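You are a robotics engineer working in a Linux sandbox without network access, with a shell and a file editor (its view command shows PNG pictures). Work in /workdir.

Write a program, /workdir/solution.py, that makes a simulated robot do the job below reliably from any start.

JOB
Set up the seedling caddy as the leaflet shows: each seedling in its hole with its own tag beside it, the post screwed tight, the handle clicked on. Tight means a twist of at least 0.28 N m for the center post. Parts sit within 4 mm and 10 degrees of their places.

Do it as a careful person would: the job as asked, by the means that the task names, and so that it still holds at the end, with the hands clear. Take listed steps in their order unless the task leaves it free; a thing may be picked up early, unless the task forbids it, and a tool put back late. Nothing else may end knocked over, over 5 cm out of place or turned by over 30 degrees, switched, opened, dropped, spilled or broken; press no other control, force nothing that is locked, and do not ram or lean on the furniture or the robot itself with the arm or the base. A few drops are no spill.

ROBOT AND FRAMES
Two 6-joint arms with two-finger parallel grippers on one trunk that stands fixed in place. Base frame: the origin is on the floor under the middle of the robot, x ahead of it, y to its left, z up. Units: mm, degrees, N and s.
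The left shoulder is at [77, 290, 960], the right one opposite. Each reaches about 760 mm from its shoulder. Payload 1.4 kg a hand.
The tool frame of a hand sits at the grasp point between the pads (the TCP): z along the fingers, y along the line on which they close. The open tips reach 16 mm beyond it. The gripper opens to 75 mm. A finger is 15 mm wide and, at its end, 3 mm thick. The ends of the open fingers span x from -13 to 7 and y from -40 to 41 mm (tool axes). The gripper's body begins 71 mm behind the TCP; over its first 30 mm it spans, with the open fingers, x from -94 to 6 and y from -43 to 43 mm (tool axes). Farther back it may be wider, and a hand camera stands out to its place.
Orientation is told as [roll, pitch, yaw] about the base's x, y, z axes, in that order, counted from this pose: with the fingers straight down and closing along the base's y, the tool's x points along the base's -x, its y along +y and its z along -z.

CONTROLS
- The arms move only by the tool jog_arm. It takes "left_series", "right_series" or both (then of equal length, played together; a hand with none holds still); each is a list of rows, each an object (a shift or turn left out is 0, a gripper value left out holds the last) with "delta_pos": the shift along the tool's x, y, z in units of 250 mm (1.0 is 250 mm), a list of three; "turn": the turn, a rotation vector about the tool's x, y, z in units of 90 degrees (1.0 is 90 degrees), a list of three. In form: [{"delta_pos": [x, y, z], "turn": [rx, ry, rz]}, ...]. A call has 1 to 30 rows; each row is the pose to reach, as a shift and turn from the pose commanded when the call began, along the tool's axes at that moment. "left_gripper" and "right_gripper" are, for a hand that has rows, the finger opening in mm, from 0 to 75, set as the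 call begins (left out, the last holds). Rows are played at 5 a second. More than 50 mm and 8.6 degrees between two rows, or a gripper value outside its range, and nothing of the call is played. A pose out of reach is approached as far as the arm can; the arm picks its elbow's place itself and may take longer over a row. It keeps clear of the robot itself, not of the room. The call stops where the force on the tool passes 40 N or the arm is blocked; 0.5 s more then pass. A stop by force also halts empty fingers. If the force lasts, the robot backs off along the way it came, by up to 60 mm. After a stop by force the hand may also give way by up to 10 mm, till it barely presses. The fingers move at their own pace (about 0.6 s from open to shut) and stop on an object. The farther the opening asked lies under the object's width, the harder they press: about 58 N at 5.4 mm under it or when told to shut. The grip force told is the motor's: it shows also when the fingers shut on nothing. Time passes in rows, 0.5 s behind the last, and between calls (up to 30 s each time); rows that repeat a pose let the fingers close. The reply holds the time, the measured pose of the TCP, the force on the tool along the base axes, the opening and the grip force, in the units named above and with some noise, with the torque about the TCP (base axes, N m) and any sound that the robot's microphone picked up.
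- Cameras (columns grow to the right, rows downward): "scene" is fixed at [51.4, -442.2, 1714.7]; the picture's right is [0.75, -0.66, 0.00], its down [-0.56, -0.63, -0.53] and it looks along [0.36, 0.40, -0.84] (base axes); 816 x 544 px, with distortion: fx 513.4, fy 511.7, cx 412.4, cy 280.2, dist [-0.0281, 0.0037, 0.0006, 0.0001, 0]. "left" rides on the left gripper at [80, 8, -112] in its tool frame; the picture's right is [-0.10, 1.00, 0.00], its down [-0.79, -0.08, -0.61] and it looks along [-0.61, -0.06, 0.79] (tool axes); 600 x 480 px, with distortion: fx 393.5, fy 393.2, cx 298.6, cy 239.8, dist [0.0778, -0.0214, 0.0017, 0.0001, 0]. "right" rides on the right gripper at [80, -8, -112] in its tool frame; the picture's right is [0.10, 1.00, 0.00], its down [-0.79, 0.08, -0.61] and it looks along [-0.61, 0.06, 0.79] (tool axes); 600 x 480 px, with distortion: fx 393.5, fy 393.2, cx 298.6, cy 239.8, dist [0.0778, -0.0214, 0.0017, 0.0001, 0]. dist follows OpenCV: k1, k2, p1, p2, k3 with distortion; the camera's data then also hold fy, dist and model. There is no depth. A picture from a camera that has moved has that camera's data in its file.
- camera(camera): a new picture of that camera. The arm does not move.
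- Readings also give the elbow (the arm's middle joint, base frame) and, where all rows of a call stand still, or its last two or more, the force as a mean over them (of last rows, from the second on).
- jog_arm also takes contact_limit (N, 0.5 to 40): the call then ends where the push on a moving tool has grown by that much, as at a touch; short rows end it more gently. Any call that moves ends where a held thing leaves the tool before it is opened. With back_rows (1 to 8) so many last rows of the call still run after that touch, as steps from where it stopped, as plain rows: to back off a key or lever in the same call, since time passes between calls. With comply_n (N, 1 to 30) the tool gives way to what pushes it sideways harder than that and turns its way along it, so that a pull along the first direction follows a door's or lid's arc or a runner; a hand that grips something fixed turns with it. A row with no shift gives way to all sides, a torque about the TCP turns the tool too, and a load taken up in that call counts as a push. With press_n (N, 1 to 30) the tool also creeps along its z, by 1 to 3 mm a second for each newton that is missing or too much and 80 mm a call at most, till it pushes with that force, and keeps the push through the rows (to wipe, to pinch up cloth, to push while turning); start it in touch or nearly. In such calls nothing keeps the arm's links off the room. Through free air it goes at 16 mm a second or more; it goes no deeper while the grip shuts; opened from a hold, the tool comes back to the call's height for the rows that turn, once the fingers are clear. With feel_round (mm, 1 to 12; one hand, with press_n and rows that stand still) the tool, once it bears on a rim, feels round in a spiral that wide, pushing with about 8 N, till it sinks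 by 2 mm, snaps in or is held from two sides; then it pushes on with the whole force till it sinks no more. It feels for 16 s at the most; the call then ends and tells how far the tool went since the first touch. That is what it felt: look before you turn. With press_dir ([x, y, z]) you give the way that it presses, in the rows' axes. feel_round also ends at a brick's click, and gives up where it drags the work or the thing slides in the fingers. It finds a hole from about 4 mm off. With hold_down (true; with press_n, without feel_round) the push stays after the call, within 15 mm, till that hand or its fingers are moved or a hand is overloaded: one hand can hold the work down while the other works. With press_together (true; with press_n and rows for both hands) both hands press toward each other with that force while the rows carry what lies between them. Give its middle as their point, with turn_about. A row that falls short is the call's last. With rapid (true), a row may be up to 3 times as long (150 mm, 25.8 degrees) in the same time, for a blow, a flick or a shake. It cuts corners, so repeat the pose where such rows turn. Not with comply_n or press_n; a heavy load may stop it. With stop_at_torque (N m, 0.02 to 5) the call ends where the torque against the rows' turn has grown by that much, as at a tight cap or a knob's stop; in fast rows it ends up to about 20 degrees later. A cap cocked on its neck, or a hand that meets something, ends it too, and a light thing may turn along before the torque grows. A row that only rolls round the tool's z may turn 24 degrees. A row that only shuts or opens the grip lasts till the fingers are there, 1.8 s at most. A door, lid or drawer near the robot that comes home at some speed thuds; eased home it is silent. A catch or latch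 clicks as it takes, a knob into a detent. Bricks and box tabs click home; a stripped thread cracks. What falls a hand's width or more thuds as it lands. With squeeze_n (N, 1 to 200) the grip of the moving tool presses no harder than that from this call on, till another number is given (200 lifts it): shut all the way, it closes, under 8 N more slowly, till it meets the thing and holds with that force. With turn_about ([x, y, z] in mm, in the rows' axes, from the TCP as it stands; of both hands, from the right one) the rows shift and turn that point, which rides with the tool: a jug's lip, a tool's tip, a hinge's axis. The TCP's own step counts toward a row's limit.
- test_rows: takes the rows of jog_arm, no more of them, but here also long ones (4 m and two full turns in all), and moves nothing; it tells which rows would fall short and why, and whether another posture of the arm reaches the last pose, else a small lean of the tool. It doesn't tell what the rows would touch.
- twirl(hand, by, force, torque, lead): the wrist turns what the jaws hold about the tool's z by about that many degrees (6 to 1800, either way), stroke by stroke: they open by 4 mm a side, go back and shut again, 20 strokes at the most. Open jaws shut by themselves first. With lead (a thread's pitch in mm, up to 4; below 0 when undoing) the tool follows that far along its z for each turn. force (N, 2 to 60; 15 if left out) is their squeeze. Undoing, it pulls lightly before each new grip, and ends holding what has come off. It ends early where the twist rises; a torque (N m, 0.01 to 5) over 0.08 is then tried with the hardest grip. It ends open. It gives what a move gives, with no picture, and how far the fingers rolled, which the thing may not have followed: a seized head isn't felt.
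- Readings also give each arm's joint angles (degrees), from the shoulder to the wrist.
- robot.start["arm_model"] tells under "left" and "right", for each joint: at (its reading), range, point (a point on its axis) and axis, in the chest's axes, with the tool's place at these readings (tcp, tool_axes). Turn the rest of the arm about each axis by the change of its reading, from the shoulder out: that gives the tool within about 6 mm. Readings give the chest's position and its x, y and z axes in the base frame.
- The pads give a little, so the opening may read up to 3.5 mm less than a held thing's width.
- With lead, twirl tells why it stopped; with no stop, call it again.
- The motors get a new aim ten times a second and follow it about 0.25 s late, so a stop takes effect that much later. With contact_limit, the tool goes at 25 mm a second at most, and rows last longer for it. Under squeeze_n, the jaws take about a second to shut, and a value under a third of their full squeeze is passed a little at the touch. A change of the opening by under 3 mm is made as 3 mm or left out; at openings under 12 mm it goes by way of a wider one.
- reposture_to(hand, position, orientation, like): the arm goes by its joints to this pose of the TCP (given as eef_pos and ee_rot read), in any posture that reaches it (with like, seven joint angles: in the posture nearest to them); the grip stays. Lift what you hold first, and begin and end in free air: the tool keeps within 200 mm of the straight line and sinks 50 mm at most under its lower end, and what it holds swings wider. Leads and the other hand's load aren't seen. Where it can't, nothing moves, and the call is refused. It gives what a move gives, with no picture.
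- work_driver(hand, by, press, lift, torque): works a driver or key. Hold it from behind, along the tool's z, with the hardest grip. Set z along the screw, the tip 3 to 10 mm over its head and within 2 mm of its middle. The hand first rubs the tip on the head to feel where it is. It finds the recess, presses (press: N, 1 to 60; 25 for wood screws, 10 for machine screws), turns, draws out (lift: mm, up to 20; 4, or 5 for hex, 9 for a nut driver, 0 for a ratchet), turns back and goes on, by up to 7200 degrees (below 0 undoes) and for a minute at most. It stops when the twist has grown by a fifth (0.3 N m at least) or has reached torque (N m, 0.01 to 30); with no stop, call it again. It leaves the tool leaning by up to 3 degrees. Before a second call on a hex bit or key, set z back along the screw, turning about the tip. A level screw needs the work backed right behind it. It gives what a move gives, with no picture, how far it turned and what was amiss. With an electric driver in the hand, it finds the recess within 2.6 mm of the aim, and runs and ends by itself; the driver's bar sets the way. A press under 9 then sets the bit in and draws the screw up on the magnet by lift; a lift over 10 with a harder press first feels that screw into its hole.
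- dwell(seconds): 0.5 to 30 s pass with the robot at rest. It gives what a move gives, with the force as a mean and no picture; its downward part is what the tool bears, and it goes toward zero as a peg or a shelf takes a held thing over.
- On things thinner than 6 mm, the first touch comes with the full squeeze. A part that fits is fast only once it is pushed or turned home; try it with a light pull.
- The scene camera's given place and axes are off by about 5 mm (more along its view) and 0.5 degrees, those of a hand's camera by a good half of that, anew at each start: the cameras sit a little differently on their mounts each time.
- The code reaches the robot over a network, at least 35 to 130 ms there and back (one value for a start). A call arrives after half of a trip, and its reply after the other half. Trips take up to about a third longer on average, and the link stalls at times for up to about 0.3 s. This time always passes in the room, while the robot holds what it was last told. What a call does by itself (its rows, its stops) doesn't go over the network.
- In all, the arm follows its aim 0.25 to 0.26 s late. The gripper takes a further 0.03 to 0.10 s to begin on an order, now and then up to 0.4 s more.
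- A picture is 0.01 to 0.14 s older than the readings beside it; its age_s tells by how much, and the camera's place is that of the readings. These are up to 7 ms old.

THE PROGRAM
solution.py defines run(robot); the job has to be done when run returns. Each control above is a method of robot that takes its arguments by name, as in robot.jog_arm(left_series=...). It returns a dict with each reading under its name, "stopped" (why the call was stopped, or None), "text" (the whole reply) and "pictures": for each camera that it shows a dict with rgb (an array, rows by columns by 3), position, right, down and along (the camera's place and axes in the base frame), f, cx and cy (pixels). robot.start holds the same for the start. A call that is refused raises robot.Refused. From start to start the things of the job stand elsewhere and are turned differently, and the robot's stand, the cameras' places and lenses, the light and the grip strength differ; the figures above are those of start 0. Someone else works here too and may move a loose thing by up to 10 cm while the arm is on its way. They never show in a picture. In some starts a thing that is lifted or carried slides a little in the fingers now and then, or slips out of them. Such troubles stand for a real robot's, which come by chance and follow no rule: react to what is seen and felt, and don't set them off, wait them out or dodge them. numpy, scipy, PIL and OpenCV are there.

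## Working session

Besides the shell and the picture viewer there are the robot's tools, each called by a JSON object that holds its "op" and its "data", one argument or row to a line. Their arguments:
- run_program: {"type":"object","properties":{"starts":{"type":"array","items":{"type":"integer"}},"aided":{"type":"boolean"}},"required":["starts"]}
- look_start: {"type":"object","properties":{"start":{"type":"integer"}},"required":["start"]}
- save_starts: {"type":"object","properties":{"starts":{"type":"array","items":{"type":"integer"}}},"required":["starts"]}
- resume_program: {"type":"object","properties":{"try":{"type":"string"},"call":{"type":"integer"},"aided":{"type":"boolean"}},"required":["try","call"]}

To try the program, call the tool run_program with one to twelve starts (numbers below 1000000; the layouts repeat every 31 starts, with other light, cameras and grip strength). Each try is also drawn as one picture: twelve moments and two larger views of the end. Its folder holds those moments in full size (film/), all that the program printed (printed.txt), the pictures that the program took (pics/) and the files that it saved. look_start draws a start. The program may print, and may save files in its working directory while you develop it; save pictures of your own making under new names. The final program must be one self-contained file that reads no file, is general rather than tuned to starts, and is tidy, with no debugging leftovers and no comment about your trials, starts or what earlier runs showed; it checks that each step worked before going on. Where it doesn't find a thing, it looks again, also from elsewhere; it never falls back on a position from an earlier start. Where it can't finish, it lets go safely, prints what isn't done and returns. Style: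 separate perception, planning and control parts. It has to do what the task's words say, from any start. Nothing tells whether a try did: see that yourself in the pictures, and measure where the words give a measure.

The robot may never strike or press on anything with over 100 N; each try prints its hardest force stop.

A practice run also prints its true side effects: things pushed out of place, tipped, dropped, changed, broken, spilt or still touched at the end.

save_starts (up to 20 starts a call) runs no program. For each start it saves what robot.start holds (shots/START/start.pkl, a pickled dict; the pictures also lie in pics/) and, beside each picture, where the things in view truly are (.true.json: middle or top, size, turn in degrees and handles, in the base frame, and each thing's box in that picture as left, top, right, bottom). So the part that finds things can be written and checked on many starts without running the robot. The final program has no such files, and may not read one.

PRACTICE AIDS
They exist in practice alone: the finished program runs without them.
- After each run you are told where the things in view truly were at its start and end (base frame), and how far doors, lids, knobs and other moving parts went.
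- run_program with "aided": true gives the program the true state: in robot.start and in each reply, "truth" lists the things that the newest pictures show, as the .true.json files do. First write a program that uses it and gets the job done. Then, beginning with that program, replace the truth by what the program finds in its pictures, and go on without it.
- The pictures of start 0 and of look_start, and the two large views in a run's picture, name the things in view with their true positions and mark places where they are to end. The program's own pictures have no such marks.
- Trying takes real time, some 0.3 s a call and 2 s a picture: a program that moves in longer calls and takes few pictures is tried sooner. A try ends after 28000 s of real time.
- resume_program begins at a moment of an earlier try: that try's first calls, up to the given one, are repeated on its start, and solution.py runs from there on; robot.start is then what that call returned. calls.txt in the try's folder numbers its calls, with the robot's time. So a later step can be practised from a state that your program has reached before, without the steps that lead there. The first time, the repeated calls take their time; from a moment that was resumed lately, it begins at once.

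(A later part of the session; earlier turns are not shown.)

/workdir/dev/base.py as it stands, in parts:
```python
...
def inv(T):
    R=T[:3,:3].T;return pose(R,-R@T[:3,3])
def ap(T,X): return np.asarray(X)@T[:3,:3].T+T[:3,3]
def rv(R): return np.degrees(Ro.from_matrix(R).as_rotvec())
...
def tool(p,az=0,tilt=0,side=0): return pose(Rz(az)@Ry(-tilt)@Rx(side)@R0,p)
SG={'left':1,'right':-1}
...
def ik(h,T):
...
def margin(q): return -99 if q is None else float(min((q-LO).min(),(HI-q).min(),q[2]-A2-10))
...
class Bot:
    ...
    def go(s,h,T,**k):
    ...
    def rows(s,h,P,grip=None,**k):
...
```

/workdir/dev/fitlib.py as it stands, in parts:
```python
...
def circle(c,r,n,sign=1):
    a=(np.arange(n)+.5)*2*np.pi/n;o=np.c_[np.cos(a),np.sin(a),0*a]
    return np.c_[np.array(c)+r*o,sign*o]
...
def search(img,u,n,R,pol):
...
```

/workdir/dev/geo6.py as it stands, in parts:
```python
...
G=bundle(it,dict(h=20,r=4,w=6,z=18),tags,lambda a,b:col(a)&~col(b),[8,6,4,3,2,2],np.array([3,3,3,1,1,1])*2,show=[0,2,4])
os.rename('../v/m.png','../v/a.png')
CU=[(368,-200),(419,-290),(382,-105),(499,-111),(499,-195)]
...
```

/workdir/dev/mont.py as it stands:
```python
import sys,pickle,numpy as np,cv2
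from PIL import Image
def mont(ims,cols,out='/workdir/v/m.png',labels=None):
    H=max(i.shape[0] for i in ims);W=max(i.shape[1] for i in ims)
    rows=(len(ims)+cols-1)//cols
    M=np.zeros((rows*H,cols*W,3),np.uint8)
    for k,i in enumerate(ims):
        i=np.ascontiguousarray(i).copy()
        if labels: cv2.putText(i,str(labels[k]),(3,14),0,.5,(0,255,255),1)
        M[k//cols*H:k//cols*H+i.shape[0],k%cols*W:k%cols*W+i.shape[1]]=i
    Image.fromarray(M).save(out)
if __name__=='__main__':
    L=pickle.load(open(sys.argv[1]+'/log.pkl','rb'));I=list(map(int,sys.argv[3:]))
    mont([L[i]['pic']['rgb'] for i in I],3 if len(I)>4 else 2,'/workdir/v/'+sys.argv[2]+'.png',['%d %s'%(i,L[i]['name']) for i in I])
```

```bash
cd /workdir; python3 - <<'E'
import re,sys;sys.path.insert(0,'dev')
from base import *
for l in open('runs/009_start10/printed.txt'):
    m=re.match(r'(\d+) (-?\d+) (\d+) (\[.*)',l)
    if not m: continue
    o=eval(m[4]);r=[]
    for x,s in zip((150,180,210,240,270),o):
        k=re.search(r'row 1: (.*?); short by ([\d.]+) mm and ([\d.]+)',s)
        r.append(('%s:%s/%s'%(k[1][-4:],k[2],k[3])) if k else s)
    print(m[1],m[2],m[3],r,ik('left',tool((270,int(m[1]),765),int(m[2]),int(m[3]))))
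E
cp runs/009_start10/film/$(ls runs/009_start10/film | sed -n 4p) v/b.png; ls runs/009_start10/film
```

```text
450 0 0 ['body:35.0/0.0', 'None', 'None', 'None', 'None'] [-30.56  25.33 128.46  26.21  90.   -30.56]
450 90 0 ['body:105.0/38.0', 'body:77.0/30.0', 'None', 'None', 'None'] [-42.73  23.94 130.81  25.25  90.    47.27]
450 -90 0 ['ik', 'ik', 'ik', 'ik', 'None'] [ -26.78   16.07  143.39   20.54   90.   -116.78]
450 0 25 ['body:68.0/7.0', 'body:45.0/5.0', 'body:43.0/5.0', 'body:41.0/5.0', 'body:39.0/5.0'] [-39.87  12.17 149.66  -1.52  74.28 -37.12]
376 0 0 ['body:38.0/0.0', 'body:11.0/0.0', 'None', 'None', 'None'] [-16.66  20.74 136.07  23.19  90.   -16.66]
376 90 0 ['body:90.0/38.0', 'body:65.0/30.0', 'body:31.0/16.0', 'None', 'None'] [-29.74  17.12 141.79  21.09  90.    60.26]
376 -90 0 ['body:89.0/37.0', 'body:65.0/30.0', 'body:33.0/17.0', 'None', 'None'] [ -8.66  12.38 148.8   18.81  90.   -98.66]
376 0 25 ['ik', 'body:68.0/8.0', 'body:47.0/7.0', 'body:32.0/5.0', 'body:31.0/5.0'] [-22.94   5.12 159.65  -8.01  80.52 -20.98]
300 0 0 ['body:108.0/0.0', 'body:72.0/0.0', 'None', 'None', 'None'] [ -0.    19.02 138.83  22.15  90.     0.  ]
300 90 0 ['body:84.0/38.0', 'body:59.0/30.0', 'body:28.0/16.0', 'None', 'None'] [-11.83  12.74 148.3   18.96  90.    78.17]
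300 -90 0 ['body:83.0/37.0', 'body:59.0/30.0', 'body:30.0/17.0', 'None', 'None'] [ 11.83  12.74 148.3   18.96  90.   -78.17]
300 0 25 ['ik', 'ik', 'ik', 'body:30.0/5.0', 'body:28.0/5.0'] [ -0.     2.04 163.59 -10.63  90.     0.  ]
220 0 0 ['body:106.0/0.0', 'body:16.0/0.0', 'None', 'None', 'None'] [ 17.48  20.93 135.78  23.3   90.    17.48]
220 90 0 ['body:91.0/38.0', 'body:65.0/30.0', 'body:32.0/16.0', 'None', 'None'] [  9.73  12.49 148.65  18.86  90.    99.73]
220 -90 0 ['body:90.0/37.0', 'body:65.0/30.0', 'body:34.0/17.0', 'None', 'None'] [ 30.56  17.44 141.3   21.26  90.   -59.44]
220 0 25 ['ik', 'body:108.0/13.0', 'body:50.0/7.0', 'body:33.0/5.0', 'body:32.0/5.0'] [ 24.01   5.43 159.24  -7.74  99.9   21.98]
100 0 0 ['body:40.0/0.0', 'None', 'None', 'None', 'None'] [ 38.22  29.7  120.92  29.39  90.    38.22]
100 90 0 ['ik', 'ik', 'ik', 'ik', 'ik'] [ 36.61  20.2  136.95  22.85  90.   126.61]
100 -90 0 ['body:117.0/37.0', 'body:88.0/30.0', 'body:48.0/17.0', 'None', 'None'] [ 49.28  29.48 121.29  29.23  90.   -40.72]
100 0 25 ['body:78.0/7.0', 'body:54.0/5.0', 'body:51.0/5.0', 'body:49.0/5.0', 'body:48.0/5.0'] [ 48.08  17.97 140.61   4.12 108.33  45.26]
00_0s.png
01_6s.png
02_11s.png
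03_11s.png
04_18s.png
05_23s.png
06_29s.png
07_34s.png
08_39s.png
09_39s.png
10_45s.png
11_45s.png
```

View /workdir/v/b.png

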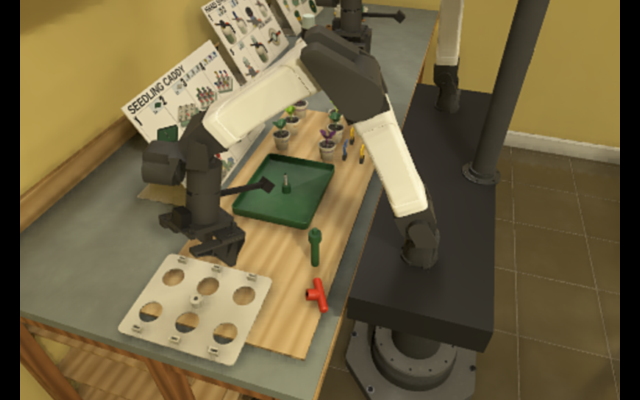

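```bash
cd /workdir
cat > dev/ex6.py <<'E'
def run(robot):
    b=Bot(robot);rng=np.random.default_rng(0);D=[];t0=time.time()
    for h,w in(('left',75),('left',20),('right',75)):
        s=SG[h]
        b.go(h,tool((380,300*s,930),0,0));b.rows(h,[b.cmd[h]]*3,grip=w)
        for i in range(500):
            while True:
                T=tool((rng.uniform(120,340),s*rng.uniform(-50,620),rng.choice([765,rng.uniform(750,1050)])),rng.uniform(-130,130),rng.uniform(-40,65),rng.uniform(-20,20))
                if margin(ik(h,T))>2:break
            Dl=inv(b.cmd[h])@T
            r=robot.test_rows(**{h+'_series':[{'delta_pos':(Dl[:3,3]/250).tolist(),'turn':(rv(Dl[:3,:3])/90).tolist()}]})
            D.append((h,w,T,str(r.get(h+' hand would fall short'))))
        b.go(h,tool((258,473*s,1000),40*s,10))
    pickle.dump(D,open('D.pkl','wb'))
    print(robot.start['arm_model'].keys(),[k for k in robot.start])
E
cat dev/base.py dev/ex6.py > solution.py
```

```text
(no output)
```

{"op": "run_program", "data": {
  "starts": [2]
}}

```text
start 2: the program ran to its end; ended at 169 s after 1509 calls; force stops 0; side effects: none; picture: runs/010_start2/film.png
truly, at the start (base frame, mm): cup plate middle [564.0, 384.0, 764.0], turned -90.0 degrees; collard seedling middle [649.0, -111.0, 794.0], turned -100.0 degrees; collard tag middle [459.0, -280.0, 778.0], turned -90.0 degrees; kohlrabi seedling middle [569.0, -93.0, 794.0], turned 113.0 degrees; kohlrabi tag middle [409.0, -280.0, 778.0], turned -90.0 degrees; mustard seedling middle [673.0, -206.0, 795.0], turned -93.0 degrees; mustard tag middle [409.0, -110.0, 778.0], turned -90.0 degrees; mustard seedling middle [568.0, -295.0, 795.0], turned -122.0 degrees; mustard tag middle [459.0, -195.0, 778.0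], turned -90.0 degrees; collard seedling middle [510.0, -188.0, 794.0], turned 27.0 degrees; collard tag middle [459.0, -110.0, 778.0], turned -90.0 degrees; kohlrabi seedling middle [672.0, -314.0, 794.0], turned -126.0 degrees; kohlrabi tag middle [409.0, -195.0, 778.0], turned -90.0 degrees; center post middle [430.0, 304.0, 762.0], turned -77.0 degrees; carry handle middle [349.0, 442.0, 751.0], turned 91.0 degrees; caddy board middle [544.0, 80.0, 754.0], turned -90.0 degrees
truly, at the end (base frame, mm): cup plate middle [564.0, 384.0, 764.0], turned -90.0 degrees; collard seedling middle [649.0, -111.0, 794.0], turned -100.0 degrees; collard tag middle [459.0, -280.0, 778.0], turned -90.0 degrees; kohlrabi seedling middle [569.0, -93.0, 794.0], turned 113.0 degrees; kohlrabi tag middle [409.0, -280.0, 778.0], turned -90.0 degrees; mustard seedling middle [673.0, -206.0, 795.0], turned -93.0 degrees; mustard tag middle [409.0, -110.0, 778.0], turned -90.0 degrees; mustard seedling middle [568.0, -295.0, 795.0], turned -122.0 degrees; mustard tag middle [459.0, -195.0, 778.0], turned -90.0 degrees; collard seedling middle [510.0, -188.0, 794.0], turned 27.0 degrees; collard tag middle [459.0, -110.0, 778.0], turned -90.0 degrees; kohlrabi seedling middle [672.0, -314.0, 794.0], turned -126.0 degrees; kohlrabi tag middle [409.0, -195.0, 778.0], turned -90.0 degrees; center post middle [430.0, 304.0, 762.0], turned -77.0 degrees; carry handle middle [349.0, 442.0, 751.0], turned 91.0 degrees
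dict_keys(['left', 'right']) ['stopped', 'text', 'clock', 'left_eef_pos', 'left_ee_rot', 'left_contact_force', 'left_torque', 'left_grip_width', 'left_finger_force', 'left_joint angles', 'left_elbow', 'right_eef_pos', 'right_ee_rot', 'right_contact_force', 'right_torque', 'right_grip_width', 'right_finger_force', 'right_joint angles', 'right_elbow', 'chest position', 'chest axes', 'pictures', 'arm_model']
```

```bash
cd /workdir/dev && cat > body.py <<'E'
from base import *
import re,collections
from scipy.optimize import minimize
D=pickle.load(open('../runs/010_start2/D.pkl','rb'))
print(collections.Counter(re.sub(r'[-\d.]+','#',d[3])[:140] for d in D).most_common(10))
lab=np.array(['no clear posture' in d[3] for d in D]);bad=np.array([d[3]!='None' for d in D]);print(lab.mean(),bad.mean())
im=np.full((800,1600,3),255,np.uint8)
for d,l,b in zip(D,lab,bad):
    T=d[2];w=d[1]
    c=ap(T,(80,0,-112));G=ap(T,[(x,y,z) for x in(6,-94) for y in(-43,43) for z in(-71,-101)]+[(0,s*(w/2+25),-60) for s in(1,-1)]+[(0,s*w/2,15) for s in(1,-1)])
    g=G[G[:,0].argmin()]
    col=(255,0,0) if l else (255,160,0) if b else (0,150,0)
    if g[0]>190: cv2.circle(im,(int(c[0]*2+50),int(800-(c[2]-700)*1.7)),3,col,-1)
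    if c[0]>190: cv2.circle(im,(int(g[0]*2+850),int(800-(g[2]-700)*1.7)),3,col,-1)
for o in(50,850):
    for x in range(0,350,50):cv2.line(im,(x*2+o,0),(x*2+o,800),(200,200,200));cv2.putText(im,str(x),(x*2+o,795),0,.4,0)
for z in range(750,1200,50):cv2.line(im,(0,int(800-(z-700)*1.7)),(1600,int(800-(z-700)*1.7)),(200,200,200));cv2.putText(im,str(z),(0,int(800-(z-700)*1.7)),0,.4,0)
cv2.imwrite('../v/a.png',im[...,::-1])
E
python3 body.py
```

```text
[('None', 1083), ("row # (row #: the arm would meet the robot's body; short by # mm and # degrees; no clear posture reaches the last pose from here)", 236), ("row # (row #: the arm would meet the robot's body; short by # mm and # degrees; no clear posture reaches the last pose from here; it does wi", 166), ("row # (row #: the arm would meet the robot's body; short by # mm and # degrees; another posture of the arm reaches the last pose)", 15)]
0.268 0.278
```

View /workdir/v/a.png

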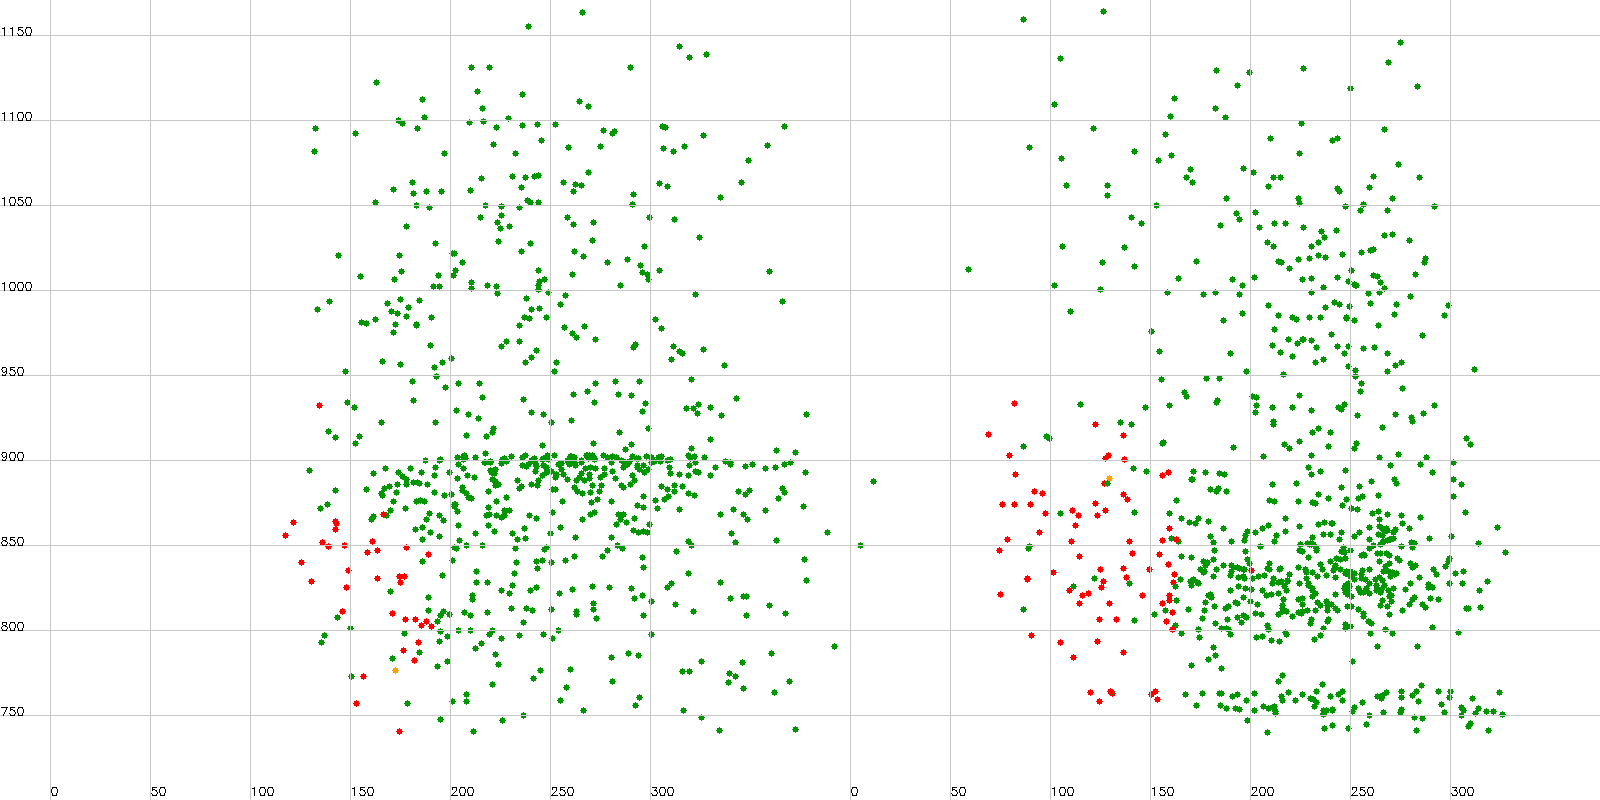

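```bash
cd /workdir && python3 - <<'E'
import sys;sys.path.insert(0,'dev')
from base import *
from mont import mont
ims=[];lab=[]
for s,names in((2,['plate','cup','survey']),(21,['plate','cup','tag']),(14,['plate','cup','survey']),(30,['cup','lying','survey'])):
    L=pickle.load(open(f'runs/009_start{s}/log.pkl','rb'))
    print(s,[(i,e['name']) for i,e in enumerate(L)])
    for n in names:
        i=[i for i,e in enumerate(L) if e['name']==n][-1 if n!='survey' else -2];ims.append(L[i]['pic']['rgb'][:380]);lab.append('%d %d'%(s,i))
mont(ims,3,'v/a.png',lab)
E
```

```text
2 [(0, 'start'), (1, 'start'), (2, 'tray'), (3, 'tray'), (4, 'tray'), (5, 'survey'), (6, 'plate'), (7, 'plate'), (8, 'post'), (9, 'post'), (10, 'handle'), (11, 'handle'), (12, 'tray'), (13, 'tray'), (14, 'survey'), (15, 'survey'), (16, 'survey'), (17, 'cup'), (18, 'cup'), (19, 'tag')]
21 [(0, 'start'), (1, 'start'), (2, 'tray'), (3, 'tray'), (4, 'tray'), (5, 'plate'), (6, 'plate'), (7, 'post'), (8, 'post'), (9, 'handle'), (10, 'tray'), (11, 'tray'), (12, 'survey'), (13, 'survey'), (14, 'cup'), (15, 'cup'), (16, 'tag')]
14 [(0, 'start'), (1, 'start'), (2, 'tray'), (3, 'tray'), (4, 'tray'), (5, 'survey'), (6, 'plate'), (7, 'plate'), (8, 'post'), (9, 'post'), (10, 'handle'), (11, 'handle'), (12, 'tray'), (13, 'tray'), (14, 'survey'), (15, 'survey'), (16, 'survey'), (17, 'cup'), (18, 'cup'), (19, 'tag')]
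30 [(0, 'start'), (1, 'start'), (2, 'tray'), (3, 'tray'), (4, 'tray'), (5, 'survey'), (6, 'plate'), (7, 'plate'), (8, 'post'), (9, 'post'), (10, 'handle'), (11, 'handle'), (12, 'tray'), (13, 'tray'), (14, 'survey'), (15, 'survey'), (16, 'survey'), (17, 'cup'), (18, 'cup'), (19, 'tag'), (20, 'lying'), (21, 'lying')]
```

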